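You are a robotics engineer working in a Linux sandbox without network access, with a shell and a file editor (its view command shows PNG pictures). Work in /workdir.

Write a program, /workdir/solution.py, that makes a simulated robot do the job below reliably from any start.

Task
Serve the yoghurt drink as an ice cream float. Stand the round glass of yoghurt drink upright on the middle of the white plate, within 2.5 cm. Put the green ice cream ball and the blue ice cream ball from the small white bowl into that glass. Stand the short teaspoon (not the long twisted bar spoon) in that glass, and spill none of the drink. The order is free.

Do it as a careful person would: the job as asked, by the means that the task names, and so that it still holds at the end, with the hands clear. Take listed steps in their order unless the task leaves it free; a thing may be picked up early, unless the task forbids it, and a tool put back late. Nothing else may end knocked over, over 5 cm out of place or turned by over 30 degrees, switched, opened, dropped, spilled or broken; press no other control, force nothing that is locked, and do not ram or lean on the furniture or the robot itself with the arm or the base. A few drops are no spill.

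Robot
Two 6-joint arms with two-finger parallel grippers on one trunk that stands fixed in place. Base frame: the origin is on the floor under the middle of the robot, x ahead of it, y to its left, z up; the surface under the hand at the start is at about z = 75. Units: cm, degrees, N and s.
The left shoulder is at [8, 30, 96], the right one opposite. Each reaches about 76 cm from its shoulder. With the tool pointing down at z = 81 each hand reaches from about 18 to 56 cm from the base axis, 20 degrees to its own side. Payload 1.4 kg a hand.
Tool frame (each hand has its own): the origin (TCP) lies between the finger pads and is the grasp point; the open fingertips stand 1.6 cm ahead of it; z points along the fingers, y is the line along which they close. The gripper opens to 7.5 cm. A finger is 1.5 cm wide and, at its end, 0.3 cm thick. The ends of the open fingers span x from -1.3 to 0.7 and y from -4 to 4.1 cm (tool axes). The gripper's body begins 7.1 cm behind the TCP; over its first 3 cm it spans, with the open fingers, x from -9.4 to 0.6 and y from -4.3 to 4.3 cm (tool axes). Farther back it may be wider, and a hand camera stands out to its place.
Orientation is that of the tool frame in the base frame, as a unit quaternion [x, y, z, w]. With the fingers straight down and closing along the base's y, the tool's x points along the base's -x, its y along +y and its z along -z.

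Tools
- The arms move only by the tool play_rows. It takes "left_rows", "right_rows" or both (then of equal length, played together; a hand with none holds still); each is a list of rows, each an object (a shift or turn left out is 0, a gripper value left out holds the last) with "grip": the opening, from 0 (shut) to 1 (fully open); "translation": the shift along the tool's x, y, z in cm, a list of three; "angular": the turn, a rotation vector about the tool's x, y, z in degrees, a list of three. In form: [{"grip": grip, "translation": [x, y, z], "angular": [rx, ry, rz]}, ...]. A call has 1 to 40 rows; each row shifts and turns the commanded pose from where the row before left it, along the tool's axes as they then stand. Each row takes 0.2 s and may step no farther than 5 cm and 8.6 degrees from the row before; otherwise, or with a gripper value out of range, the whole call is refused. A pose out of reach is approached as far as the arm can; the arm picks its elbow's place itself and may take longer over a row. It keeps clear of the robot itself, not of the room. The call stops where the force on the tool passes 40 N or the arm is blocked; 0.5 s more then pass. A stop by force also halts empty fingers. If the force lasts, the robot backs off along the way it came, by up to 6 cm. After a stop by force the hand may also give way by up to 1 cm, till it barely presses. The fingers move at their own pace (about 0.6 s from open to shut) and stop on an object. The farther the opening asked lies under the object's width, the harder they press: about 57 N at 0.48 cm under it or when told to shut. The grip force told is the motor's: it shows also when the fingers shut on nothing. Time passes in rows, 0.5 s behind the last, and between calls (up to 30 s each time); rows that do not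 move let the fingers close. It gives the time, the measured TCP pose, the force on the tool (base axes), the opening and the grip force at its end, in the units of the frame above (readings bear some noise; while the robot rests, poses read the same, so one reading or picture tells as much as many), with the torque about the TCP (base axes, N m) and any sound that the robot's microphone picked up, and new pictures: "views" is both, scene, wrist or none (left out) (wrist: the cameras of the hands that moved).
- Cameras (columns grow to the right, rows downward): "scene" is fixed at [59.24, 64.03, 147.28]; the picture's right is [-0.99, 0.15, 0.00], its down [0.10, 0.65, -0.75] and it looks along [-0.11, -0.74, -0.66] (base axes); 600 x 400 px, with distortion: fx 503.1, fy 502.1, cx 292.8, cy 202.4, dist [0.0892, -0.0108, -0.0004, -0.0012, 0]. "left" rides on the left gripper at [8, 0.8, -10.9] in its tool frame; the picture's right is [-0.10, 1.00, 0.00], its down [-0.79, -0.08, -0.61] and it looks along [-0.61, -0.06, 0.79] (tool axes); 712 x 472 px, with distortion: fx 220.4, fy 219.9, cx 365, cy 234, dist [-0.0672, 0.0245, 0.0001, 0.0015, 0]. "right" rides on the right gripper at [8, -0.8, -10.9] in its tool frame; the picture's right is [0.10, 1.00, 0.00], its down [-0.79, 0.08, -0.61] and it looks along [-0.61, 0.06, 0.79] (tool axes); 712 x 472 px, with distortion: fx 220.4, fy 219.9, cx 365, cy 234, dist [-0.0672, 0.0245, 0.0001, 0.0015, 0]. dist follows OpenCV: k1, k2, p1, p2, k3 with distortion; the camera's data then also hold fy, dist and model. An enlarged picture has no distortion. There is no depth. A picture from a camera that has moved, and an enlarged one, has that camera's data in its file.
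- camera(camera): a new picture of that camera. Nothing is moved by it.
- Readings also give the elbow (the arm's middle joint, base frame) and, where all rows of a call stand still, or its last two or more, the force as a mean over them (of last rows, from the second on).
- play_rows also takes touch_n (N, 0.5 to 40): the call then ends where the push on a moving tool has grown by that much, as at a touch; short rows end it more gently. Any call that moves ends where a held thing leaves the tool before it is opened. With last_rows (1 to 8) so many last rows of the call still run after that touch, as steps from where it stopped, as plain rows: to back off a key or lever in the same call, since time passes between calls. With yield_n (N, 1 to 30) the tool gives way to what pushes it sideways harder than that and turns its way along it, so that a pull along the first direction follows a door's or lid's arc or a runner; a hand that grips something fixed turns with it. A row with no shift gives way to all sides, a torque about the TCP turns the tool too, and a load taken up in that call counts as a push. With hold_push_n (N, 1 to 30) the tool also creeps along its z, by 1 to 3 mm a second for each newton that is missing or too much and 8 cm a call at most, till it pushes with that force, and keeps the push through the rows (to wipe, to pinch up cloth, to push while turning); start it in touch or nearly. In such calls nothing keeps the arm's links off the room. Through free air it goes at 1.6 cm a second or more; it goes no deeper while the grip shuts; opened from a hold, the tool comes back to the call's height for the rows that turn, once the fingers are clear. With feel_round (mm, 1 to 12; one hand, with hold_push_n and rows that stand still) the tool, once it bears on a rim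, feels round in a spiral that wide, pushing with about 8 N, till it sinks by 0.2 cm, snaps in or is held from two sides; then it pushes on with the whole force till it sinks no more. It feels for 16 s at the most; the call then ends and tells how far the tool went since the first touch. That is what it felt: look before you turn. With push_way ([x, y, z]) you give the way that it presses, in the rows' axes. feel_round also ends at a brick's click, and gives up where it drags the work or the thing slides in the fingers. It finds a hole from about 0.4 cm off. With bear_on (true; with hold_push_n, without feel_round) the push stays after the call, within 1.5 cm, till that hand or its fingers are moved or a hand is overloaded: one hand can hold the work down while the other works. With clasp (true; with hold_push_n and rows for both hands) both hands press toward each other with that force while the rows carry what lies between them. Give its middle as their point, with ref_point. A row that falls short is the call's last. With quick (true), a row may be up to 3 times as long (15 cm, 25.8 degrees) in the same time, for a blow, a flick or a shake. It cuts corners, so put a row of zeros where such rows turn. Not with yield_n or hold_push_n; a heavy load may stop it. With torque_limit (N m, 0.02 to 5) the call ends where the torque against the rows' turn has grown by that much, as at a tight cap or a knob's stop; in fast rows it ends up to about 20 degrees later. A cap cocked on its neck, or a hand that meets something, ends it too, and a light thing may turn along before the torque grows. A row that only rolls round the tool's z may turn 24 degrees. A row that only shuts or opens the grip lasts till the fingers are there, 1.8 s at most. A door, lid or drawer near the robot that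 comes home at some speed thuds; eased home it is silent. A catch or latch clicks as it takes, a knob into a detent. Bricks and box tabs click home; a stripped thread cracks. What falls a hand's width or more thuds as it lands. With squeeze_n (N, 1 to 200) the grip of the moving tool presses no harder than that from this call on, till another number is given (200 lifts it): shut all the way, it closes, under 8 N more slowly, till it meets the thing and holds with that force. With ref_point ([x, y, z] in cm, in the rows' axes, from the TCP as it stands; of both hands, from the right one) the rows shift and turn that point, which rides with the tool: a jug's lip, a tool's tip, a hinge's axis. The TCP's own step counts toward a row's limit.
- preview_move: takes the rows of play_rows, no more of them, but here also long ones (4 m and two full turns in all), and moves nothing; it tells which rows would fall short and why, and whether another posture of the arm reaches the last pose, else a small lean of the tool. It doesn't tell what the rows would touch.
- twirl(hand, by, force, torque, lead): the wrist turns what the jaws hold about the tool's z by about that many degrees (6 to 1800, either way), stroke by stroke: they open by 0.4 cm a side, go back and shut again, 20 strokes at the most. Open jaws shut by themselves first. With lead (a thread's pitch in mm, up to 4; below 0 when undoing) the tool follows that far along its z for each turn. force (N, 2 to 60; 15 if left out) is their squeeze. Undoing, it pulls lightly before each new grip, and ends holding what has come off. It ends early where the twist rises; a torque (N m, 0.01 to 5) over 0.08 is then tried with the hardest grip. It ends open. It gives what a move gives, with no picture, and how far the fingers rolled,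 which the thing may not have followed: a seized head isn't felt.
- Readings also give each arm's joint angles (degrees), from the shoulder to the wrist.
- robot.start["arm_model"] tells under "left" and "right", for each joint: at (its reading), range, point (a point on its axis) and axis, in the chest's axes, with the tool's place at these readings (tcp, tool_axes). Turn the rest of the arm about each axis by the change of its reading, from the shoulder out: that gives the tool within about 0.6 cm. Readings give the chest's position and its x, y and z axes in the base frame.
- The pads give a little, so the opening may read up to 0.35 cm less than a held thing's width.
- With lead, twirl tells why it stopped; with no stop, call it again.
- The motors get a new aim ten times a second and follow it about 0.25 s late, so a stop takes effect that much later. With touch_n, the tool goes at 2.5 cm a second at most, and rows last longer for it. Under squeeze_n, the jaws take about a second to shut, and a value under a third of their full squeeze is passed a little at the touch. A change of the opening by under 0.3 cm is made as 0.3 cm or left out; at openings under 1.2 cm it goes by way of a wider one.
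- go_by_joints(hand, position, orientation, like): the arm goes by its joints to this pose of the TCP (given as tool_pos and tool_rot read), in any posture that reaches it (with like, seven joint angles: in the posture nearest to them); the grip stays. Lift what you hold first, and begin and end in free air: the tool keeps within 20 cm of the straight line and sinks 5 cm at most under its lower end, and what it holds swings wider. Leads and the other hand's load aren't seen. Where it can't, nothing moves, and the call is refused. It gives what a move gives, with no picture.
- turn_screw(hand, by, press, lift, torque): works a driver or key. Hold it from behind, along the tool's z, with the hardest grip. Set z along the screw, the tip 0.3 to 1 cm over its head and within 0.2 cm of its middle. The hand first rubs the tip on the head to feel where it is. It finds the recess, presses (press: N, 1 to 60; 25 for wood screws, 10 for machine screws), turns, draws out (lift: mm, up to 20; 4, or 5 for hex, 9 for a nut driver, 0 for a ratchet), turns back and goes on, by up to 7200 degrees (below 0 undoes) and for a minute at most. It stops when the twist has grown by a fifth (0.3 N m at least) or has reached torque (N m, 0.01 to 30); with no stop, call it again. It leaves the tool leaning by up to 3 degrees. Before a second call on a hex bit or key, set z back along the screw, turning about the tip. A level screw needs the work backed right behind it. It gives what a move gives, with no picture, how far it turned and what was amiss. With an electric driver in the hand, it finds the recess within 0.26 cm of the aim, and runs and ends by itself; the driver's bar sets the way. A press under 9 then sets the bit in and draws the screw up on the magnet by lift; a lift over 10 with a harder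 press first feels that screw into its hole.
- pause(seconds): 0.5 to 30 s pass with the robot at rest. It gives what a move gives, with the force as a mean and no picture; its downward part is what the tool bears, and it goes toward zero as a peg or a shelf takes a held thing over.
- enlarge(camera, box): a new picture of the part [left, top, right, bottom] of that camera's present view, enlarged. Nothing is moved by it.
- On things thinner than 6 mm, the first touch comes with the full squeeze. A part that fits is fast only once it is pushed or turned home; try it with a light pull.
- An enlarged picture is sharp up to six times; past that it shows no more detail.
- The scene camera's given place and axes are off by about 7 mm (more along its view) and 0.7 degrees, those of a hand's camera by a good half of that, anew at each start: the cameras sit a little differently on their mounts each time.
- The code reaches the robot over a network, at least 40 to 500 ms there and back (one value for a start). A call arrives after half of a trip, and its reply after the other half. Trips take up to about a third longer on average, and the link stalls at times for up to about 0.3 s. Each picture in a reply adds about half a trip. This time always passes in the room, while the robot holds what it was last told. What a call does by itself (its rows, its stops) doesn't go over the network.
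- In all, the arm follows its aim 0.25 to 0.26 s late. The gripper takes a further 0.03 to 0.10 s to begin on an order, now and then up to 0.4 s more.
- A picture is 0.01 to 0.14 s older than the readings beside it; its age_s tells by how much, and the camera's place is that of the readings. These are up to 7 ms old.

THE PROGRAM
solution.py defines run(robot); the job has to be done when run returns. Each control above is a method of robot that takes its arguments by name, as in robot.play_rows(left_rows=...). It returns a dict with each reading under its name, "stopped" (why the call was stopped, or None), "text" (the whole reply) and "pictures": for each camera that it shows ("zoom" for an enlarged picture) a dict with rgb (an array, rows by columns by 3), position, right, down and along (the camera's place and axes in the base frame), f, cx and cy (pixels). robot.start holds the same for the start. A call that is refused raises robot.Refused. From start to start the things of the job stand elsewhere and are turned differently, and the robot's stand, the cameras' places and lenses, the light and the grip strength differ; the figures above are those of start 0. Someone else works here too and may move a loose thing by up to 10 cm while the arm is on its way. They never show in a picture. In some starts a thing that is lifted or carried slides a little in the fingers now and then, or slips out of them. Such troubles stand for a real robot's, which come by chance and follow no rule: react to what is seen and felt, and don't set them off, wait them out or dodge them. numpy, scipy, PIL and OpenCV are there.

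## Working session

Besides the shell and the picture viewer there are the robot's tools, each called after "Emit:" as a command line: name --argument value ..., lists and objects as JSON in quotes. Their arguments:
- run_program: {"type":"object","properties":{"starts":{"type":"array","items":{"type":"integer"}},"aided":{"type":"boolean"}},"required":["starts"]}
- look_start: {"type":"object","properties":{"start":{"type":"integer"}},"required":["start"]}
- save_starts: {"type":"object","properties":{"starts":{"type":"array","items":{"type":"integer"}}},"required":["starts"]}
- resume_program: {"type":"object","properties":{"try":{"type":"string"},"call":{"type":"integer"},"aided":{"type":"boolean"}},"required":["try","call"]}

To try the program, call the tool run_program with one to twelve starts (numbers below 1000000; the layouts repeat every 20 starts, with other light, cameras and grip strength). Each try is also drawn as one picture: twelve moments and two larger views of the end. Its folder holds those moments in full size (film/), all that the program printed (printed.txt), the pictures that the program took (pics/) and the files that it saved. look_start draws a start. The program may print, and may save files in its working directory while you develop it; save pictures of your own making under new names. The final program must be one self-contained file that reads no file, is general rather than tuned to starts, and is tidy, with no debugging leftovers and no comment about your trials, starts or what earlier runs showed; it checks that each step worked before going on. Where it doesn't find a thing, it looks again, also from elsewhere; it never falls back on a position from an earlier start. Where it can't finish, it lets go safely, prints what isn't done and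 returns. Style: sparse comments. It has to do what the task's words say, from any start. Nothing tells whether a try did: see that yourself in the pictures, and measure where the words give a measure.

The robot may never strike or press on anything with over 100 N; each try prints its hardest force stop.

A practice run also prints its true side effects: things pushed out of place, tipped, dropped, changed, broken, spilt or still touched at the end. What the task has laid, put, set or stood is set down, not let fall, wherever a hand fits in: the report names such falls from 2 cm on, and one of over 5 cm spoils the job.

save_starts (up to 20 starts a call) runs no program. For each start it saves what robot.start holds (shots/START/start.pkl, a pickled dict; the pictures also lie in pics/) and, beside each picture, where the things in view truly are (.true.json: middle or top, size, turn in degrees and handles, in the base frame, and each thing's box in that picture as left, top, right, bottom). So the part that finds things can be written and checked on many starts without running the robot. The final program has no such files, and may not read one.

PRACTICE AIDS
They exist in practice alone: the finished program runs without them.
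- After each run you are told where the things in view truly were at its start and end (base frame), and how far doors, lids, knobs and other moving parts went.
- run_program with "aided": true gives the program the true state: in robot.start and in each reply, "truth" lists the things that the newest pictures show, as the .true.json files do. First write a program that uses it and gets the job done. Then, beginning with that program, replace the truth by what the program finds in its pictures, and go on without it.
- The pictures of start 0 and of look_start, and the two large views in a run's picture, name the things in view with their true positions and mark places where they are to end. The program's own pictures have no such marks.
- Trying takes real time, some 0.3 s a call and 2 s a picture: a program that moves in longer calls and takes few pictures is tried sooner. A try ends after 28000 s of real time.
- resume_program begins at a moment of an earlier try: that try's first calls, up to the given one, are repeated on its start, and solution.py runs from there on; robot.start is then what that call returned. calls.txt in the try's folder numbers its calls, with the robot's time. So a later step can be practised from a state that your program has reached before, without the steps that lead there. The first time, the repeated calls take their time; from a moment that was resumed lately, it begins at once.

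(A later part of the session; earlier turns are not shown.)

```bash
cd /workdir && grep -n "at ball" -B6 -A14 runs/013_start5/moves.txt | cut -c1-260 | head -120
```

```text
68-    . 52 r n=7 p=[ 34.01 -25.43  81.43] lag=[0.23 0.11 0.32] [-0.2 -0.7 -0.1] F=[-3.0, 0.1, 2.0] w=3.63 0.1  
69-    . 53 r n=1 p=[ 33.62 -25.55  80.99] lag=[0.19 0.1  0.23] [-0.1 -0.6 -0.2] F=[-0.1, 1.3, 2.1] w=3.63 0.1  
70-[54 92s] fit bowl [ 34.16 -23.36  75.01] tilt [-1.6  2. ] score 0.57  d=[0.16 0.64 0.01] tcp [ 33.59 -25.42  81.03]
71-[54 92s] fit green [ 33.33 -25.32  76.72] tilt [0. 0.] score 0.74 0.64 d=[0.33 0.68 0.02] tcp [ 33.59 -25.42  81.03]
72-[54 92s] fit blue [ 34.98 -21.24  76.68] tilt [0. 0.] score 0.64 0.6 d=[-0.02  0.76 -0.02] tcp [ 33.59 -25.42  81.03]
73-    . 55 r n=6 p=[ 33.39 -25.49  78.34] lag=[0.29 0.07 0.36] [-0.2 -0.7 -0. ] F=[-0.3, -0.1, 2.0] w=3.63 0.0  
74:[55 96s] at ball [ 0.1  -0.03  0.73]
75-    . 56 r n=3 p=[ 33.25 -25.5   78.17] lag=[0.15 0.06 0.19] [-0.  -0.3 -0.1] F=[-1.5, 0.0, 0.8] w=2.64 0.1  
76-    . 57 r n=2 p=[ 33.33 -25.51  77.62] lag=[0.23 0.05 0.2 ] [-0.  -0.3 -0.1] F=[-1.8, 0.3, 2.3] w=2.64 0.0  
77:[57 99s] at ball [ 0.04 -0.05  0.01]
78-    . 59 r n=6 p=[ 33.29 -25.47  77.58] lag=[0.19 0.09 0.16] [-0.  -0.3 -0.1] F=[-0.4, 0.0, 1.7] w=1.77 5.4 stopped in row 4 (right hand): the held thing left the tool; the commanded pose is now the measured one ['stopped in row 4 (right hand): the held thi
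79-[60 102s] trouble the right arm halted: stopped in row 4 (right hand): the held thing left the tool; the commanded pose is now the measured one
80-    . 61 r n=11 p=[ 33.   -25.58  87.52] lag=[-0.3  -0.09 -0.48] [-0.2  0.7  0.1] F=[0.2, 0.2, -2.8] w=2.04 1.7  
81-    . 62 r n=12 p=[ 31.04 -23.97  89.64] lag=[-0.09  0.1  -0.04] [0.  0.3 0.3] F=[3.6, 1.0, -0.5] w=7.47 0.0  ['heard: thud']
82-[63 109s] fit bowl [ 34.   -23.21  75.75] tilt [-0.9  1.4] score 0.59  d=[0.   0.79 0.75] tcp [ 31.09 -23.92  89.65]
83-[63 109s] fit green [ 33.1  -25.42  77.45] tilt [0. 0.] score 0.85 0.78 d=[0.4  0.68 0.75] tcp [ 31.09 -23.92  89.65]
84-[63 109s] fit blue [ 34.86 -21.22  77.46] tilt [0. 0.] score 0.85 0.78 d=[-0.14  0.78  0.76] tcp [ 31.09 -23.92  89.65]
85-[63 109s] ball grasp right 0.37 z [ 0.12  0.23 -0.97] x [-0.46 -0.85 -0.26] tilt -0.0
86-    . 64 r n=10 p=[ 34.7  -21.71  88.41] lag=[ 0.   -0.2   0.09] [-0.1 -0.3 -0.4] F=[-5.1, -1.0, -0.9] w=3.57 0.0  
87-[65 114s] fit bowl [ 34.53 -23.03  75.16] tilt [-1.   2.5] score 0.62  d=[0.53 0.97 0.16] tcp [ 34.63 -21.55  88.43]
88-[65 114s] fit green [ 33.48 -25.14  76.86] tilt [0. 0.] score 0.78 0.76 d=[0.78 0.96 0.16] tcp [ 34.63 -21.55  88.43]
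89-[65 114s] fit blue [ 35.36 -20.86  76.86] tilt [0. 0.] score 0.76 0.7 d=[0.36 1.14 0.16] tcp [ 34.63 -21.55  88.43]
90-    . 66 r n=7 p=[ 35.42 -21.03  81.22] lag=[ 0.19 -0.09  0.4 ] [ 0.  -0.7  0.1] F=[0.2, -1.1, 1.3] w=3.57 0.0  
91-[67 118s] fit bowl [ 34.51 -23.18  75.15] tilt [-0.6  2.5] score 0.45  d=[0.51 0.82 0.15] tcp [ 35.4  -20.92  81.17]
92-[67 118s] fit bowl [ 34.43 -23.12  75.05] tilt [-1.5  3.2] score 0.45  d=[0.43 0.88 0.05] tcp [ 35.4  -20.92  81.17]
93-[67 118s] fit green [ 33.4  -25.23  76.86] tilt [0. 0.] score 0.76 0.72 d=[0.7  0.87 0.16] tcp [ 35.4  -20.92  81.17]
94-[67 118s] fit blue [ 35.27 -21.01  76.85] tilt [0. 0.] score 0.59 0.7 d=[0.27 0.99 0.15] tcp [ 35.4  -20.92  81.17]
95-    . 68 r n=6 p=[ 35.19 -21.16  78.4 ] lag=[0.24 0.04 0.49] [-0.1 -0.6  0.1] F=[-0.1, -0.2, 3.0] w=3.57 0.0  
96:[68 122s] at ball [0.05 0.13 0.7 ]
97-    . 69 r n=3 p=[ 35.19 -21.15  78.25] lag=[0.24 0.05 0.34] [ 0.  -0.7  0.1] F=[0.0, -0.3, 1.4] w=2.67 0.1  
98-    . 70 r n=2 p=[ 35.18 -21.12  77.77] lag=[0.23 0.08 0.41] [ 0.1 -0.6  0.1] F=[-0.2, 0.1, 1.5] w=2.64 0.1  
99:[70 125s] at ball [0.04 0.17 0.07]
100-    . 72 r n=6 p=[ 35.12 -21.25  77.7 ] lag=[ 0.17 -0.05  0.34] [-0.1 -0.6 -0. ] F=[0.6, 0.3, 2.9] w=1.8 5.5 stopped in row 3 (right hand): the held thing left the tool; the commanded pose is now the measured one ['stopped in row 3 (right hand): the held t
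101-[73 129s] trouble the right arm halted: stopped in row 3 (right hand): the held thing left the tool; the commanded pose is now the measured one
102-    . 74 r n=11 p=[ 34.85 -21.39  87.45] lag=[-0.18 -0.11 -0.55] [-0.3  0.7 -0. ] F=[-0.4, -0.4, -2.8] w=2.04 2.2  
103-    . 75 r n=10 p=[ 31.73 -23.67  89.7 ] lag=[ 0.25  0.23 -0.12] [ 0.4 -0.1  0.6] F=[5.0, 1.4, 0.2] w=7.47 0.0  ['heard: thud']
104-[76 135s] fit bowl [ 34.06 -23.07  75.79] tilt [-0.3  0.6] score 0.59  d=[0.16 0.73 0.79] tcp [ 31.72 -23.64  89.72]
105-[76 135s] fit green [ 31.95 -22.04  77.48] tilt [0. 0.] score 0.84 0.8 d=[0.35 0.46 0.78] tcp [ 31.72 -23.64  89.72]
106-[76 135s] fit blue [ 34.83 -20.78  77.49] tilt [0. 0.] score 0.76 0.79 d=[0.03 0.82 0.79] tcp [ 31.72 -23.64  89.72]
107-[76 135s] ball grasp right -0.02 z [ 0.25 -0.06 -0.97] x [-0.89  0.38 -0.25] tilt 0.04
108-    . 77 r n=8 p=[ 31.68 -21.99  88.22] lag=[ 0.04 -0.04 -0.1 ] [0.5 0.3 0. ] F=[3.3, -1.3, -0.1] w=4.35 0.4  
109-[78 139s] fit bowl [ 34.04 -23.11  75.74] tilt [-2.7 -0.5] score 0.61  d=[0.14 0.69 0.74] tcp [ 31.65 -21.96  88.21]
110-[78 139s] fit green [ 31.74 -22.12  77.45] tilt [0. 0.] score 0.81 0.75 d=[0.14 0.38 0.75] tcp [ 31.65 -21.96  88.21]
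111-[78 139s] fit blue [ 34.77 -20.91  77.44] tilt [0. 0.] score 0.75 0.78 d=[-0.03  0.69  0.74] tcp [ 31.65 -21.96  88.21]
112-    . 79 r n=6 p=[ 31.62 -21.8   81.81] lag=[0.24 0.16 0.22] [ 0.6 -0.5  0.2] F=[-0.2, -1.3, 3.4] w=3.75 0.1  
113-    . 80 r n=1 p=[ 31.4  -21.98  81.44] lag=[0.23 0.18 0.18] [ 0.7 -0.5 -0.1] F=[0.5, 0.6, 1.3] w=3.75 0.0  
114-[81 144s] fit bowl [ 33.78 -23.19  75.44] tilt [-2.3  0.7] score 0.7  d=[-0.12  0.61  0.44] tcp [ 31.36 -21.97  81.47]
115-[81 144s] fit green [ 31.64 -22.12  77.12] tilt [0. 0.] score 0.64 0.59 d=[0.04 0.38 0.42] tcp [ 31.36 -21.97  81.47]
116-[81 144s] fit blue [ 34.21 -20.86  77.15] tilt [0. 0.] score 0.37 0.55 d=[-0.59  0.74  0.45] tcp [ 31.36 -21.97  81.47]
117-    . 82 r n=6 p=[ 31.39 -21.99  78.6 ] lag=[0.29 0.19 0.22] [ 0.7 -0.5 -0.1] F=[0.9, 0.4, 1.5] w=3.75 0.0  
118:[82 147s] at ball [0.06 0.01 0.64]
119-    . 83 r n=3 p=[ 31.15 -22.12  78.41] lag=[0.05 0.06 0.03] [ 0.3 -0.1 -0. ] F=[0.3, 0.7, 0.1] w=2.76 0.0  
120-    . 84 r n=2 p=[ 31.39 -22.06  78.08] lag=[0.29 0.12 0.15] [ 0.4 -0.5  0. ] F=[-0.2, -0.1, 1.5] w=2.76 0.1  
121-    . 85 r n=1 p=[ 31.21 -22.07  77.93] lag=[0.35 0.17 0.12] [ 0.4 -0.5  0. ] F=[0.6, 0.5, 1.3] w=2.76 0.1  
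122:[85 151s] at ball [-0.12 -0.07 -0.03]
123-    . 87 r n=6 p=[ 31.1  -22.09  77.8 ] lag=[ 0.24  0.15 -0.01] [ 0.4 -0.6  0.1] F=[-0.3, 0.0, 1.5] w=1.98 2.8 stopped in row 3 (right hand): the held thing left the tool; the commanded pose is now the measured one ['stopped in row 3 (right hand): the held
124-[88 155s] trouble the right arm halted: stopped in row 3 (right hand): the held thing left the tool; the commanded pose is now the measured one
125-    . 89 r n=11 p=[ 30.92 -22.2   87.6 ] lag=[-0.19 -0.11 -0.4 ] [-0.2  0.8  0.1] F=[-0.1, -0.5, -2.0] w=1.98 2.3  
126-    . 90 r n=8 p=[ 30.58 -24.    89.91] lag=[-0.17 -0.07 -0.2 ] [-0.5  0.4 -0.3] F=[-1.5, 0.5, -1.1] w=7.47 0.0  ['heard: thud']
127-[91 160s] fit bowl [ 33.81 -22.63  75.73] tilt [1.3 1.4] score 0.59  d=[-0.09  1.17  0.73] tcp [ 30.56 -23.95  89.93]
128-[91 160s] fit green [ 33.22 -25.02  77.43] tilt [0. 0.] score 0.69 0.75 d=[0.12 1.28 0.73] tcp [ 30.56 -23.95  89.93]
129-[91 160s] fit blue [ 34.24 -20.03  77.42] tilt [0. 0.] score 0.81 0.86 d=[-0.06  1.17  0.72] tcp [ 30.56 -23.95  89.93]
130-[91 160s] ball grasp right -0.42 z [ 0.03  0.17 -0.98] x [-0.01 -0.99 -0.17] tilt -0.03
131-    . 92 r n=15 p=[ 34.26 -20.46  88.42] lag=[ 0.05 -0.18  0.13] [-0.2 -0.2 -0.4] F=[3.6, 0.2, 1.5] w=3.48 0.0  
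132-[93 166s] fit bowl [ 34.27 -22.44  74.97] tilt [-1.6  2.5] score 0.58  d=[ 0.37  1.36 -0.03] tcp [ 34.24 -20.3   88.42]
133-[93 166s] fit green [ 33.68 -24.88  76.68] tilt [0. 0.] score 0.73 0.71 d=[ 0.58  1.42 -0.02] tcp [ 34.24 -20.3   88.42]
134-[93 166s] fit blue [ 34.47 -19.84  76.66] tilt [0. 0.] score 0.83 0.85 d=[ 0.17  1.36 -0.04] tcp [ 34.24 -20.3   88.42]
135-    . 94 r n=7 p=[ 34.7  -19.96  80.97] lag=[ 0.27 -0.07  0.36] [-0.  -0.4  0. ] F=[-1.2, -0.3, 3.1] w=3.48 0.0  
136-[95 170s] fit bowl [ 34.3  -22.58  74.92] tilt [-1.8  2.4] score 0.49  d=[ 0.4   1.22 -0.08] tcp [ 34.69 -19.82  81.02]
137-[95 170s] fit bowl [ 34.62 -22.55  74.85] tilt [-2.  -0.8] score 0.44  d=[ 0.72  1.25 -0.15] tcp [ 34.69 -19.82  81.02]
138-[95 170s] fit green [ 33.68 -25.08  76.62] tilt [0. 0.] score 0.58 0.7 d=[ 0.58  1.22 -0.08] tcp [ 34.69 -19.82  81.02]
139-[95 170s] fit blue [ 34.48 -19.96  76.62] tilt [0. 0.] score 0.8 0.83 d=[ 0.18  1.24 -0.08] tcp [ 34.69 -19.82  81.02]
140-    . 96 r n=6 p=[ 34.57 -20.08  78.15] lag=[0.37 0.03 0.42] [ 0.1 -0.8 -0.1] F=[0.1, 0.2, 2.6] w=3.48 0.0  
141:[96 175s] at ball [0.09 0.1  0.66]
142-    . 97 r n=3 p=[ 34.38 -20.17  77.99] lag=[ 0.18 -0.06  0.26] [-0.2 -0.6 -0.2] F=[0.2, -0.5, 1.1] w=2.91 0.0  
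143-    . 98 r n=2 p=[ 34.35 -20.17  77.65] lag=[ 0.15 -0.06  0.41] [-0.2 -0.4 -0.2] F=[-1.7, -0.7, 2.9] w=2.88 0.1  
144:[98 178s] at ball [-0.13  0.01  0.16]
145-    . 100 r n=6 p=[ 34.25 -20.17  77.59] lag=[ 0.05 -0.06  0.35] [-0.2 -0.2 -0.1] F=[-2.1, -1.3, 2.7] w=2.04 2.1  
146-    . 101 r n=11 p=[ 34.03 -20.31  87.1 ] lag=[-0.17 -0.2  -0.55] [-0.7  0.7  0. ] F=[-1.6, -1.5, -2.1] w=2.04 2.2  
147-    . 102 r n=17 p=[46.6  -1.58 91.91] lag=[ 0.13 -0.17  0.41] [ 0.4 -0.1  0.2] F=[-6.6, -4.1, -1.6] w=2.04 2.1  
148-[103 188s] fit glass [46.91 -1.37 76.73] tilt [-2.7  1.6] score 0.63  d=[-0.49  1.03  1.13] tcp [46.54 -1.39 91.93]
149-[103 188s]    TRUE blue [47.1, -2.3, 90.5] yaw -17.0 tilt 62 [88.6, 92.5]
150-    . 104 r n=5 p=[46.65 -1.36 88.58] lag=[0.1  0.01 0.43] [0.2 0.1 0.2] F=[2.5, 0.6, 1.6] w=2.04 2.4  
151-[105 190s] fit glass [46.92 -1.37 76.67] tilt [-2.3  1.9] score 0.64  d=[-0.48  1.03  1.07] tcp [46.62 -1.28 88.61]
152-[105 190s]    TRUE blue [47.2, -2.2, 87.2] yaw -17.0 tilt 62 [85.2, 89.2]
153-    . 106 r n=6 p=[46.81 -1.36 85.3 ] lag=[0.22 0.19 0.73] [ 0.6 -0.3  0.1] F=[4.6, 3.3, 1.6] w=2.04 2.1  
154-    . 107 r n=1 p=[46.46 -1.6  84.5 ] lag=[-0.01  0.13  0.23] [0.1 0.4 0.1] F=[1.5, 1.5, 1.5] w=2.04 1.6  
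155-    . 108 r n=1 p=[46.62 -1.57 85.03] lag=[-0.07  0.1   0.26] [0.2 0.2 0. ] F=[-4.0, -2.8, -1.0] w=2.04 2.0  
156-[109 196s] fit glass [47.22 -1.44 76.26] tilt [-1.6  0.2] score 0.64  d=[-0.18  0.96  0.66] tcp [46.61 -1.53 85.04]
157-[109 196s]    TRUE blue [47.1, -2.3, 83.7] yaw -17.0 tilt 62 [81.7, 85.7]
158-    . 110 r n=4 p=[46.66 -1.58 85.05] lag=[-0.03  0.09  0.28] [0.3 0.2 0. ] F=[-3.9, -0.8, 0.1] w=2.85 0.0  
--
173-    . 119 r n=1 p=[ 36.16 -21.18  80.79] lag=[0.06 0.   0.24] [-0.  -0.2 -0.1] F=[1.0, -0.2, 1.1] w=3.6 0.0  
174-[120 215s] fit bowl [ 34.16 -22.94  75.19] tilt [0.  2.4] score 0.47  d=[0.36 0.46 0.19] tcp [ 36.18 -21.12  80.82]
175-[120 215s] fit bowl [ 34.16 -22.93  75.19] tilt [0.  2.5] score 0.47  d=[0.36 0.47 0.19] tcp [ 36.18 -21.12  80.82]
176-[120 215s] fit green [ 36.45 -21.36  76.9 ] tilt [0. 0.] score 0.69 0.8 d=[0.35 0.74 0.2 ] tcp [ 36.18 -21.12  80.82]
177-    . 121 r n=5 p=[ 36.42 -21.45  78.61] lag=[0.28 0.09 0.49] [-0.  -0.5 -0. ] F=[-1.7, 0.9, 3.5] w=3.6 0.1  
178-    . 122 r n=1 p=[ 36.21 -21.56  78.27] lag=[0.28 0.06 0.41] [-0.  -0.5 -0. ] F=[-0.2, -0.2, 2.9] w=3.6 0.0  
179:[122 220s] at ball [ 0.01 -0.03  0.51]
180-    . 123 r n=3 p=[ 36.06 -21.6   78.15] lag=[0.13 0.02 0.29] [-0.  -0.3 -0. ] F=[-2.1, -0.3, 2.3] w=2.7 0.1  
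181-    . 124 r n=2 p=[ 36.   -21.6   77.83] lag=[0.07 0.02 0.36] [-0.2  0.  -0. ] F=[-1.3, -0.6, 2.7] w=2.7 0.0  
182:[124 223s] at ball [-0.2  -0.07  0.07]
183-    . 126 r n=6 p=[ 35.97 -21.68  77.74] lag=[ 0.04 -0.06  0.27] [-0.2 -0.1 -0.1] F=[-0.6, 0.2, 2.2] w=1.65 3.6 stopped in row 4 (right hand): the held thing left the tool; the commanded pose is now the measured one ['stopped in row 4 (right hand): the hel
184-[127 227s] trouble the right arm halted: stopped in row 4 (right hand): the held thing left the tool; the commanded pose is now the measured one
185-    . 128 r n=11 p=[ 35.64 -21.78  87.45] lag=[-0.24 -0.07 -0.55] [-0.1  0.4  0.1] F=[0.2, 0.5, -2.9] w=2.01 0.0  
186-    . 129 r n=4 p=[ 31.36 -23.42  89.67] lag=[ 0.23  0.27 -0.19] [ 0.2 -0.1  0.8] F=[3.8, 0.8, -0.7] w=7.47 0.0  
187-[130 232s] fit bowl [ 33.79 -22.2   75.75] tilt [0.8 0.9] score 0.58  d=[-0.01  1.    0.75] tcp [ 31.36 -23.4   89.71]
188-[130 232s] fit green [ 36.   -20.49  77.45] tilt [0. 0.] score 0.57 0.72 d=[-0.2   1.31  1.05] tcp [ 31.36 -23.4   89.71]
189-[130 232s] ball grasp right -0.7 z [ 0.54  0.35 -0.77] x [-0.65 -0.41 -0.64] tilt 0.0
190-    . 131 r n=7 p=[ 35.45 -20.76  88.01] lag=[ 0.    0.08 -0.07] [-0.1  0.2 -0.1] F=[1.8, -0.9, -2.0] w=4.35 0.1  
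191-[132 236s] fit bowl [ 34.44 -22.73  75.93] tilt [1.  2.7] score 0.49  d=[0.64 0.47 0.93] tcp [ 35.43 -20.8   88.01]
192-[132 236s] fit bowl [ 34.45 -22.76  75.94] tilt [0.9 2.6] score 0.49  d=[0.65 0.44 0.94] tcp [ 35.43 -20.8   88.01]
193-[132 236s] fit green [ 36.41 -21.03  77.65] tilt [0. 0.] score 0.56 0.76 d=[0.21 0.77 1.25] tcp [ 35.43 -20.8   88.01]
194-    . 133 r n=6 p=[ 36.15 -21.34  81.85] lag=[0.27 0.14 0.29] [ 0.1 -0.7 -0.4] F=[-0.6, 2.0, 2.4] w=3.75 0.1  
195-    . 134 r n=1 p=[ 35.82 -21.41  81.42] lag=[0.21 0.12 0.21] [ 0.  -0.7 -0.5] F=[0.2, 0.0, 2.4] w=3.75 0.0  
196-[135 242s] fit bowl [ 33.93 -23.07  76.03] tilt [-0.1  3.7] score 0.51  d=[0.13 0.13 1.03] tcp [ 35.76 -21.37  81.45]
197-[135 242s] fit bowl [ 35.1  -23.07  75.79] tilt [-2.2  1.5] score 0.37  d=[1.3  0.13 0.79] tcp [ 35.76 -21.37  81.45]
198-[135 242s] fit green [ 36.17 -21.91  77.72] tilt [0. 0.] score 0.41 0.7 d=[-0.03 -0.11  1.32] tcp [ 35.76 -21.37  81.45]
199-    . 136 r n=6 p=[ 35.67 -22.26  79.04] lag=[0.22 0.12 0.28] [ 0.2 -0.5 -0.3] F=[-0.8, 0.5, 4.2] w=3.75 0.2  
200:[136 246s] at ball [0.02 0.   0.67]
```

```bash
cd /workdir && ls runs | tr '\n' ' '; echo; grep -n "def pick_ball" -A26 job_v2.py.bak; grep -n "def seize" -A12 arm_v2.py.bak job_v2.py.bak; for d in runs/011_*; do echo == $d; grep -A5 "at ball" $d/moves.txt | grep -E "^\s+\. " | awk '{for(i=1;i<=NF;i++) if($i ~ /^w=/) printf "%s:%s/%s  ", $2, $i, $(i+1)} END {print ""}'; done
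```

```text
002_start2 003_start2 004_start3 005_start2 006_start18 007_start18 010_start17 010_start3 010_start4 011_start0 011_start1 011_start11 011_start15 011_start16 011_start19 011_start2 011_start3 011_start4 011_start6 011_start7 011_start9 012_start11 013_start10 013_start11 013_start13 013_start14 013_start19 013_start2 013_start3 013_start5 013_start6 013_start7 013_start8 013_start9 
== runs/011_start0

== runs/011_start1

== runs/011_start11

== runs/011_start15

== runs/011_start16

== runs/011_start19

== runs/011_start2

== runs/011_start3

== runs/011_start4

== runs/011_start6

== runs/011_start7

== runs/011_start9
grep: job_v2.py.bak: No such file or directory
grep: arm_v2.py.bak: No such file or directory
grep: job_v2.py.bak: No such file or directory
```

```bash
cd /workdir && for d in runs/013_*; do echo == $d; grep -A3 "at ball" $d/moves.txt | grep -E "^\s+\. " | grep "n=6" | awk '{s=""; if ($0 ~ /left the tool/) s="*"; for(i=1;i<=NF;i++) if($i ~ /^w=/) printf "%s:%s/%s%s  ", $2, $i, $(i+1), s} END {print ""}'; done; ls runs/013_start5; cat runs/013_start5/printed.txt | head -30
```

```text
== runs/013_start10
65:w=1.78/6.0*  79:w=1.81/5.6*  93:w=2.04/2.1  117:w=2.04/1.5  118:w=1.85/4.3  
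== runs/013_start11
62:w=1.98/3.4*  75:w=1.81/6.4*  89:w=1.81/5.9*  103:w=1.98/0.0*  117:w=1.81/6.0*  131:w=1.96/0.1  132:w=1.73/3.6  156:w=2.11/0.1  157:w=1.58/5.3*  171:w=2.03/0.1  172:w=1.67/2.2*  186:w=2.01/0.0  187:w=1.65/2.6*  201:w=2.07/0.1  202:w=1.81/0.0*  
== runs/013_start13
64:w=1.77/6.4*  77:w=1.77/5.7*  92:w=2.11/0.1  93:w=1.8/0.2  109:w=2.01/0.0  110:w=1.58/5.5*  127:w=1.89/0.1  128:w=1.61/1.7  156:w=1.98/0.1  157:w=1.8/0.0*  171:w=1.89/0.1  172:w=1.55/4.8  
== runs/013_start14
62:w=1.87/6.1*  75:w=1.82/6.8*  89:w=1.98/2.7*  103:w=2.03/2.7  131:w=2.05/2.5  
== runs/013_start19
67:w=1.8/8.4*  82:w=2.02/2.8  105:w=2.02/0.1  106:w=1.67/2.7*  120:w=2.01/0.0  121:w=1.63/0.0*  137:w=2.07/0.0  138:w=1.79/0.0  154:w=1.9/0.1  155:w=1.6/0.1  
== runs/013_start2
62:w=1.99/3.4*  76:w=1.99/3.5*  90:w=1.96/2.9*  104:w=1.78/8.2*  119:w=1.88/5.5*  135:w=2.06/2.1  162:w=1.99/0.1*  175:w=2.11/0.0  176:w=1.63/5.9*  190:w=1.88/0.1  191:w=1.69/7.5  
== runs/013_start3
62:w=1.66/5.9*  77:w=2.0/3.1*  93:w=2.04/0.1  94:w=1.7/0.0*  108:w=2.04/0.0  109:w=1.7/0.1  133:w=2.0/0.0*  151:w=2.15/0.0  152:w=1.74/0.0  169:w=2.11/0.0  170:w=1.59/2.5*  185:w=2.15/0.1  186:w=1.81/0.1  211:w=1.96/0.0  212:w=1.55/0.1  229:w=2.07/0.1  230:w=1.78/0.1  245:w=2.04/0.0  246:w=1.66/2.1*  
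== runs/013_start5
59:w=1.77/5.4*  72:w=1.8/5.5*  87:w=1.98/2.8*  100:w=2.04/2.1  126:w=1.65/3.6*  140:w=2.07/0.1  141:w=1.68/1.7*  156:w=2.1/0.1  157:w=1.71/0.2*  173:w=2.1/0.1  174:w=1.68/0.0  188:w=2.07/0.0  189:w=1.77/0.1  
== runs/013_start6
64:w=2.05/2.1  89:w=1.79/6.0*  104:w=1.98/1.9*  119:w=1.98/2.5*  133:w=2.18/0.1  134:w=1.57/0.0  147:w=2.02/0.0*  162:w=1.95/0.1  163:w=1.7/1.4*  177:w=2.11/0.1  178:w=1.63/3.7*  
== runs/013_start7
61:w=2.03/2.6  88:w=1.84/5.0*  103:w=2.01/0.8*  118:w=2.11/0.1  119:w=1.67/5.6*  132:w=2.01/0.1  133:w=1.76/7.1  
== runs/013_start8
63:w=1.98/2.6*  77:w=2.01/2.0*  91:w=1.77/5.8*  106:w=1.98/0.2*  121:w=2.01/1.5*  136:w=2.1/0.0  137:w=1.71/3.9*  150:w=2.01/0.3*  165:w=2.13/0.1  166:w=1.71/3.4*  180:w=1.95/0.2  181:w=1.62/3.0*  196:w=1.98/0.1  197:w=1.68/4.7*  212:w=2.01/0.0  213:w=1.77/0.4*  226:w=1.89/0.1  227:w=1.71/1.5  245:w=2.04/0.0  246:w=1.56/4.3*  
== runs/013_start9
66:w=1.91/4.1  95:w=2.01/0.1  96:w=1.62/0.1  109:w=1.82/5.3*  122:w=1.91/3.3*  135:w=2.05/0.0*  
calls.txt
clutter199.pkl
film
film.png
fits.pkl
moves.txt
pics
printed.txt
solution.py
trying again: the right arm halted: stopped in row 4 (right hand): the held thing left the tool; the commanded pose is now the measured one
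trying again: the right arm halted: stopped in row 3 (right hand): the held thing left the tool; the commanded pose is now the measured one
trying again: the right arm halted: stopped in row 3 (right hand): the held thing left the tool; the commanded pose is now the measured one
trying again: the right arm halted: stopped in row 4 (right hand): the held thing left the tool; the commanded pose is now the measured one
trying again: the right arm halted: stopped in row 4 (right hand): the held thing left the tool; the commanded pose is now the measured one
trying again: the right arm halted: stopped in row 2 (right hand): the held thing left the tool; the commanded pose is now the measured one
trying again: the green ball was missed
trying again: the green ball was missed
not done: the green ball is not seen in the glass
[247 443s] spent {'play_rows': (178, 1729), 'camera': (63, 190), 'pause': (6, 53)} 2044
```

```bash
cd /workdir && ls *.bak src/*.bak 2>/dev/null; f=$(ls src/job_v2* job_v2* 2>/dev/null | head -1); grep -n "def pick_ball" -A26 runs/011_start0/solution.py; grep -n "def seize" -A12 runs/011_start0/solution.py; grep -n "def grip" -A5 runs/011_start0/solution.py; for d in runs/011_*; do echo == $d; grep -n "ball grasp" -A22 $d/moves.txt | grep -E "\s+\. " | awk '{for(i=1;i<=NF;i++) if($i ~ /^w=/) printf "%s:%s/%s ", $3, $i, $(i+1)} END {print ""}'; done
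```

```text
see_v2.py.bak
src/arm_v2.py.bak
src/job_v1.py.bak
src/job_v2.py.bak
src/room_v2.py.bak
1197:    def pick_ball(self, colour):
1198-        in_bowl = self.find_ball(colour)
1199-        arm, R = self.ball_grasp(colour)
1200-        self.travel(arm, self.room.at[colour] - R @ BALL_IN_HAND + 10 * UP, R, grip=BALL_OPENING)
1201-        arm.reach(self.track_ball(arm, colour, in_bowl, 1.5, 3.0) + 3.2 * UP, step=1.2, within=0.4)
1202-        goal = self.track_ball(arm, colour, in_bowl, 0.8, 1.5)
1203-        arm.reach(goal, step=0.5, within=0.3, slack=1.1)
1204-        if not in_bowl:
1205-            arm.lower(goal, goal[2] - 1.0)
1206-        del self.room.at[colour]
1207-        arm.look()  #D
1208-        self.seize(arm, colour, 3)
1209-        return arm
1210-
1211-    def drop_ball(self, arm):
1212-        arm.rise()
1213-        top = self.room.at['glass'] + 9.2 * UP
1214-        for pitch in (17, 24, 31, 38, 45):
1215-            R = tool_frame(heading(top - arm.base), pitch)
1216-            spot = unit(flat(R[:, 2])) * (pitch - 15) * 0.035 - R @ BALL_IN_HAND
1217-            if all(arm.solve(top + spot + R[:, 2] * 2 + rise * UP, R) is not None for rise in (0, 7)):
1218-                break
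1219-        self.travel(arm, top + spot + (8 if 'spoon' in self.lifted else 5) * UP, R, step=1.5)
1220-        for rise, reach, leeway in ((1.8, 2.0, 4.0), (-1.7, 0.7, 1.5)):
1221-            self.face_glass(arm, reach, leeway)
1222-            log_truth(arm.held)  #D
1223-            arm.reach(self.room.at['glass'] + spot + (9.2 + rise) * UP, step=0.7, within=0.3)
557:    def seize(self, name, squeeze):
558-        self.grip(0, wait=5, squeeze_n=squeeze)
559-        if not self.holds(name):
560-            raise Trouble(f'{TITLES[name]} was missed')
561-        self.held, self.took = name, (self.p, self.R)
562-
563-    def release(self, by):
564-        self.held = None
565-        self.grip(self.width + by, wait=3)
566-
567-    def rise(self, height=13.0):
568-        if self.p[2] < TABLE + height - 1:
569-            self.shift((TABLE + height - self.p[2]) * UP, step=1.0)
--
869:    def seize(self, arm, name, squeeze):
870-        self.changed = True
871-        arm.seize(name, squeeze)
872-        self.lifted.add(name)
873-
874-    def deliver(self, arm, action, put_back=None):
875-        """Tries action for as long as the hand has its load; failing that, puts the load back."""
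876-        name = arm.held
877-        for attempt in [action] * 3 + [put_back or (lambda: self.put_back(arm))] * 2:
878-            try:
879-                return attempt()
880-            except Trouble as trouble:
881-                print(f'{TITLES[name]} is not there yet: {trouble}')
571:    def grip(self, width, wait=0, **options):
572-        self.play([(self.aim, self.aim_R)] * (1 + wait), grip=width, **options)
573-
574-    def shift(self, by, R=None, step=1.5, turn=4.0, **options):
575-        w = np.zeros(3) if R is None else logrot(self.aim_R.T @ R)
576-        count = max(1, int(np.ceil(max(np.linalg.norm(by) / step, np.degrees(np.linalg.norm(w)) / turn))))
== runs/011_start0
56:w=3.58/0.2 58:w=3.58/0.0 60:w=3.58/0.0 62:w=1.82/6.0 63:w=1.82/5.8 64:w=1.82/5.1 66:w=1.82/5.0 67:w=1.82/5.2 69:w=1.82/4.8 77:w=3.47/0.1 79:w=3.47/0.0 80:w=3.47/0.0 82:w=3.47/0.1 84:w=2.02/3.0 85:w=2.02/1.9 86:w=2.02/1.9 88:w=2.02/2.1 89:w=2.02/1.7 91:w=2.02/2.2 
== runs/011_start1
52:w=3.59/0.1 54:w=3.59/0.1 56:w=3.59/0.2 58:w=1.83/5.8 59:w=1.83/6.3 60:w=1.83/5.6 62:w=1.83/5.8 63:w=1.83/5.7 64:w=1.83/6.2 65:w=1.83/5.7 67:w=1.83/6.2 68:w=1.83/5.7 76:w=3.59/0.0 78:w=3.59/0.0 79:w=3.59/0.0 81:w=3.59/0.0 83:w=1.7/6.3 84:w=1.7/6.9 85:w=1.7/7.1 87:w=1.7/6.7 88:w=1.7/7.0 90:w=1.7/7.4 
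== runs/011_start11
52:w=3.59/0.1 54:w=3.59/0.0 56:w=3.59/0.2 58:w=1.82/5.9 59:w=1.82/5.5 60:w=1.82/5.3 62:w=1.82/6.0 63:w=1.82/5.7 64:w=1.82/5.7 65:w=1.82/5.3 67:w=1.82/5.8 76:w=3.63/0.1 78:w=3.63/0.1 80:w=3.63/0.0 82:w=1.84/5.4 83:w=1.84/5.8 84:w=1.84/5.8 86:w=1.84/5.4 87:w=1.84/5.8 89:w=1.84/5.7 
== runs/011_start15
55:w=3.6/0.1 57:w=3.6/0.1 58:w=3.6/0.0 60:w=3.6/0.0 62:w=2.06/1.8 63:w=2.06/1.7 64:w=2.06/2.2 66:w=2.06/2.6 67:w=2.06/1.8 68:w=2.06/2.2 69:w=2.06/2.7 71:w=2.06/2.2 80:w=5.1/0.1 82:w=3.6/0.0 83:w=3.6/0.1 85:w=3.6/0.1 87:w=1.78/7.4 88:w=1.78/6.5 89:w=1.78/6.5 91:w=1.78/6.9 92:w=1.78/6.9 94:w=1.78/6.6 
== runs/011_start16
55:w=3.58/0.1 57:w=3.58/0.1 58:w=3.58/0.0 60:w=3.58/0.0 61:w=3.56/0.1 63:w=2.12/2.4 64:w=1.97/3.5 65:w=1.97/4.4 67:w=1.97/3.7 68:w=1.97/3.8 70:w=1.97/3.8 78:w=5.3/0.0 80:w=3.5/0.1 81:w=3.5/0.2 83:w=3.5/0.1 85:w=1.93/4.4 86:w=1.93/4.9 87:w=1.93/4.2 89:w=1.93/5.1 91:w=1.93/4.6 92:w=1.93/4.5 
== runs/011_start19
55:w=3.6/0.2 57:w=3.6/0.2 59:w=3.6/0.0 61:w=2.06/2.2 62:w=2.06/2.5 63:w=2.06/2.5 65:w=2.06/2.6 66:w=2.06/2.7 68:w=2.06/2.8 76:w=3.5/0.0 78:w=3.5/0.1 79:w=3.5/0.0 81:w=3.5/0.1 83:w=2.06/2.8 84:w=2.06/2.9 85:w=2.06/3.2 87:w=2.06/2.5 88:w=2.06/2.9 90:w=2.06/2.5 
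== runs/011_start2
52:w=3.6/0.1 54:w=3.6/0.1 56:w=3.6/0.1 57:w=7.5/0.1 59:w=3.6/0.0 61:w=3.6/0.2 62:w=3.6/0.1 64:w=3.6/0.1 65:w=7.5/0.0 67:w=3.6/0.0 69:w=3.6/0.1 71:w=3.6/0.1 72:w=7.5/0.0 74:w=3.6/0.0 76:w=3.6/0.0 77:w=3.6/0.1 79:w=3.6/0.1 80:w=7.5/0.1 82:w=3.6/0.0 84:w=3.6/0.1 86:w=3.6/0.1 87:w=7.5/0.0 89:w=3.6/0.1 91:w=3.6/0.0 92:w=3.6/0.0 94:w=3.6/0.0 95:w=7.5/0.0 97:w=3.6/0.1 99:w=3.6/0.1 100:w=3.6/0.1 102:w=3.6/0.1 104:w=2.07/2.5 105:w=2.07/2.7 106:w=2.07/2.7 108:w=2.07/2.4 109:w=2.06/2.5 111:w=2.06/3.0 112:w=2.06/2.8 
== runs/011_start3
51:w=3.59/0.0 53:w=3.59/0.0 55:w=3.59/0.1 57:w=1.74/5.8 58:w=1.74/5.6 59:w=1.74/6.4 61:w=1.74/5.5 62:w=1.74/5.9 63:w=1.74/5.9 64:w=1.74/5.8 66:w=1.74/5.4 67:w=1.74/5.7 75:w=3.89/0.1 77:w=3.59/0.0 78:w=3.59/0.1 80:w=3.59/0.0 82:w=1.81/5.0 83:w=1.81/5.1 84:w=1.81/4.6 86:w=1.81/5.3 87:w=1.81/5.0 89:w=1.81/5.6 90:w=1.81/5.2 
== runs/011_start4
53:w=3.56/0.1 55:w=3.56/0.0 56:w=3.56/0.2 58:w=3.56/0.3 60:w=2.02/2.2 61:w=2.02/2.1 62:w=2.02/2.0 64:w=2.02/2.1 65:w=2.02/1.9 66:w=2.02/2.1 67:w=2.02/2.0 69:w=2.02/2.6 78:w=4.06/0.0 80:w=3.46/0.0 81:w=3.46/0.1 82:w=3.46/0.0 84:w=3.46/0.1 85:w=3.46/0.0 86:w=3.46/0.0 88:w=1.95/3.5 89:w=1.95/3.3 90:w=1.93/3.3 92:w=1.93/3.8 93:w=1.93/3.6 94:w=1.93/3.6 
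== runs/011_start6
54:w=3.58/0.1 56:w=3.58/0.1 57:w=3.58/0.1 59:w=3.58/0.1 61:w=2.05/1.5 62:w=1.5/5.2 63:w=1.5/5.5 65:w=1.5/6.1 66:w=1.5/5.0 68:w=1.5/5.8 76:w=4.67/0.1 78:w=3.46/0.0 79:w=3.46/0.0 81:w=3.46/0.1 82:w=3.46/0.1 84:w=2.05/2.5 85:w=2.02/2.4 86:w=2.02/2.3 88:w=2.02/2.8 89:w=2.02/2.5 
== runs/011_start7
51:w=3.63/0.0 53:w=3.63/0.2 54:w=3.63/0.0 56:w=3.63/0.1 58:w=2.08/1.3 59:w=1.53/5.1 60:w=1.53/5.2 62:w=1.53/5.3 63:w=1.53/6.2 65:w=1.53/5.4 73:w=3.6/0.1 75:w=3.6/0.1 76:w=3.6/0.0 78:w=3.6/0.0 80:w=2.07/2.0 81:w=2.07/1.6 82:w=2.07/2.3 84:w=2.07/1.7 85:w=2.07/1.9 87:w=2.07/1.8 88:w=2.07/2.6 
== runs/011_start9
55:w=3.6/0.1 57:w=3.6/0.1 58:w=3.6/0.1 60:w=3.6/0.1 61:w=7.49/0.1 63:w=3.6/0.0 65:w=3.6/0.0 66:w=3.6/0.1 68:w=3.6/0.1 70:w=0.0/0.1 71:w=0.0/0.1 72:w=0.0/0.1 73:w=0.0/0.0 74:w=7.49/0.0 75:w=7.49/0.1 77:w=7.49/0.2 90:w=5.84/0.1 92:w=3.46/0.0 93:w=3.46/0.1 95:w=3.46/0.1 96:w=7.46/0.1 98:w=5.54/0.1 100:w=3.46/0.1 102:w=3.46/0.1 103:w=7.46/0.1 105:w=5.54/0.1 107:w=3.46/0.0 109:w=3.46/0.1 110:w=7.46/0.1 112:w=5.05/0.1 114:w=3.46/0.0 115:w=7.46/0.0 117:w=5.87/0.1 119:w=3.46/0.0 121:w=3.46/0.1 122:w=7.46/0.1 124:w=5.54/0.0 126:w=3.46/0.1 128:w=3.46/0.1 129:w=3.46/0.1 130:w=3.46/0.1 132:w=7.49/0.1 133:w=7.49/0.0 135:w=3.3/0.1 137:w=3.3/0.1 139:w=3.3/0.1 
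```

```bash
cd /workdir && cat build.sh; cat src/e5.py | head -40; sed -n 50,62p runs/013_start5/calls.txt | cut -c1-200; grep -n "left the tool" runs/011_*/moves.txt | cut -c1-220
```

```text
#!/bin/bash
# build.sh [final]
cd /workdir/src
if [ "$1" = final ]; then cat base.py find.py fit.py see.py arm.py room.py job.py | grep -v '#D$' > ../solution.py
else cat base.py find.py fit.py see.py arm.py room.py dev.py job.py > ../solution.py; fi
python3 -m py_compile ../solution.py && wc -l ../solution.py

def glass(A, E):
    g = tr('round glass')
    d = g - A.base
    yaw = azimuth(d); u = unit([d[0], d[1], 0])
    pitch = 57
    R = tool_frame(yaw, pitch)
    G = g * [1, 1, 0] + [0, 0, 84.8] - 0.0 * u
    A.travel(G - 12 * u + 5 * UP, R)
    A.line(G - 6.5 * u); A.settle(G - 6.5 * u)
    E.hand(A, g + UP, 120)
    A.line(A.cp + G - A.p, step=0.7); A.settle(G, tries=2)
    E.hand(A, g + UP, 150); E.zoom(g + 3 * UP, 100); show('round glass')
    A.grip(0, squeeze_n=35, rest=3)
    E.hand(A, g + UP, 150); show('round glass')
    z0 = A.p[2]
    for k in range(4):
        A.line(A.cp + 1.5 * UP, step=0.5)
        E.zoom(g + 4 * UP, 100); show('round glass')
    E.hand(A, A.p - 4 * UP, 150)
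    P = tr('side plate')
    d = P - A.base; yaw2 = azimuth(d) - 20
    R2 = tool_frame(yaw2, pitch)
    P1 = P * [1, 1, 0] + [0, 0, A.cp[2]]
    A.line(P1, R2, step=1.2, turn=2)
    E.hand(A, A.p - 4 * UP, 150); E.zoom(P1 - 5 * UP, 100); show('round glass'); show('side plate')
    A.line(A.cp + (tr('side plate') - tr('round glass')) * [1, 1, 0] - (tr('round glass')[2] - 81.3) * UP, step=0.5)
    for k in range(6):
        E.zoom(P1 - 5 * UP, 100); show('round glass')
        A.line(A.cp - 0.6 * UP, step=0.3, rest=2)
    A.grip(7.5, rest=2)
    E.zoom(P1 - 5 * UP, 100); show('round glass')
    u = unit(R2[:, 2] * [1, 1, 0])
    A.line(A.cp - 2 * u + 6 * UP, step=0.7)
    E.hand(A, P1 - 7 * UP, 140); E.zoom(P1 - 5 * UP, 100); show('round glass')

def ball(A, E, name, depth):
    b = tr(name); other = tr('blue ice cream ball' if 'green' in name else 'green ice cream ball')
    yaw = azimuth(b - A.base)
    R = tool_frame(yaw - 30, 15)
50 87.2 s play_rows
51 87.5 s camera
52 91.2 s play_rows
53 92.2 s play_rows
54 92.4 s camera
55 95.7 s play_rows
56 97.5 s play_rows
57 98.7 s play_rows
58 99.0 s camera
59 100.7 s play_rows
60 102.5 s pause
61 105.5 s play_rows
62 108.7 s play_rows
runs/011_start11/moves.txt:185:    . 147 l n=13 p=[26.68  7.54 85.84] lag=[-0.24  0.11 -2.27] [ 0.1  0.8 -0.1] F=[0.2, 0.4, -1.0] w=0.0 41.8 stopped in row 11 (left hand): the held thing left the tool; the commanded pose
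runs/011_start11/moves.txt:186:[148 234s] trouble the left arm stopped: stopped in row 11 (left hand): the held thing left the tool; the commanded pose is now the measured one
runs/011_start2/moves.txt:278:    . 198 r n=13 p=[45.29  8.16 84.63] lag=[-0.12 -0.3  -3.1 ] [-0.1  1.4 -0.3] F=[0.4, -0.8, 0.1] w=0.0 46.0 stopped in row 11 (right hand): the held thing left the tool; the commanded pose
runs/011_start2/moves.txt:279:[199 404s] trouble the right arm stopped: stopped in row 11 (right hand): the held thing left the tool; the commanded pose is now the measured one
```

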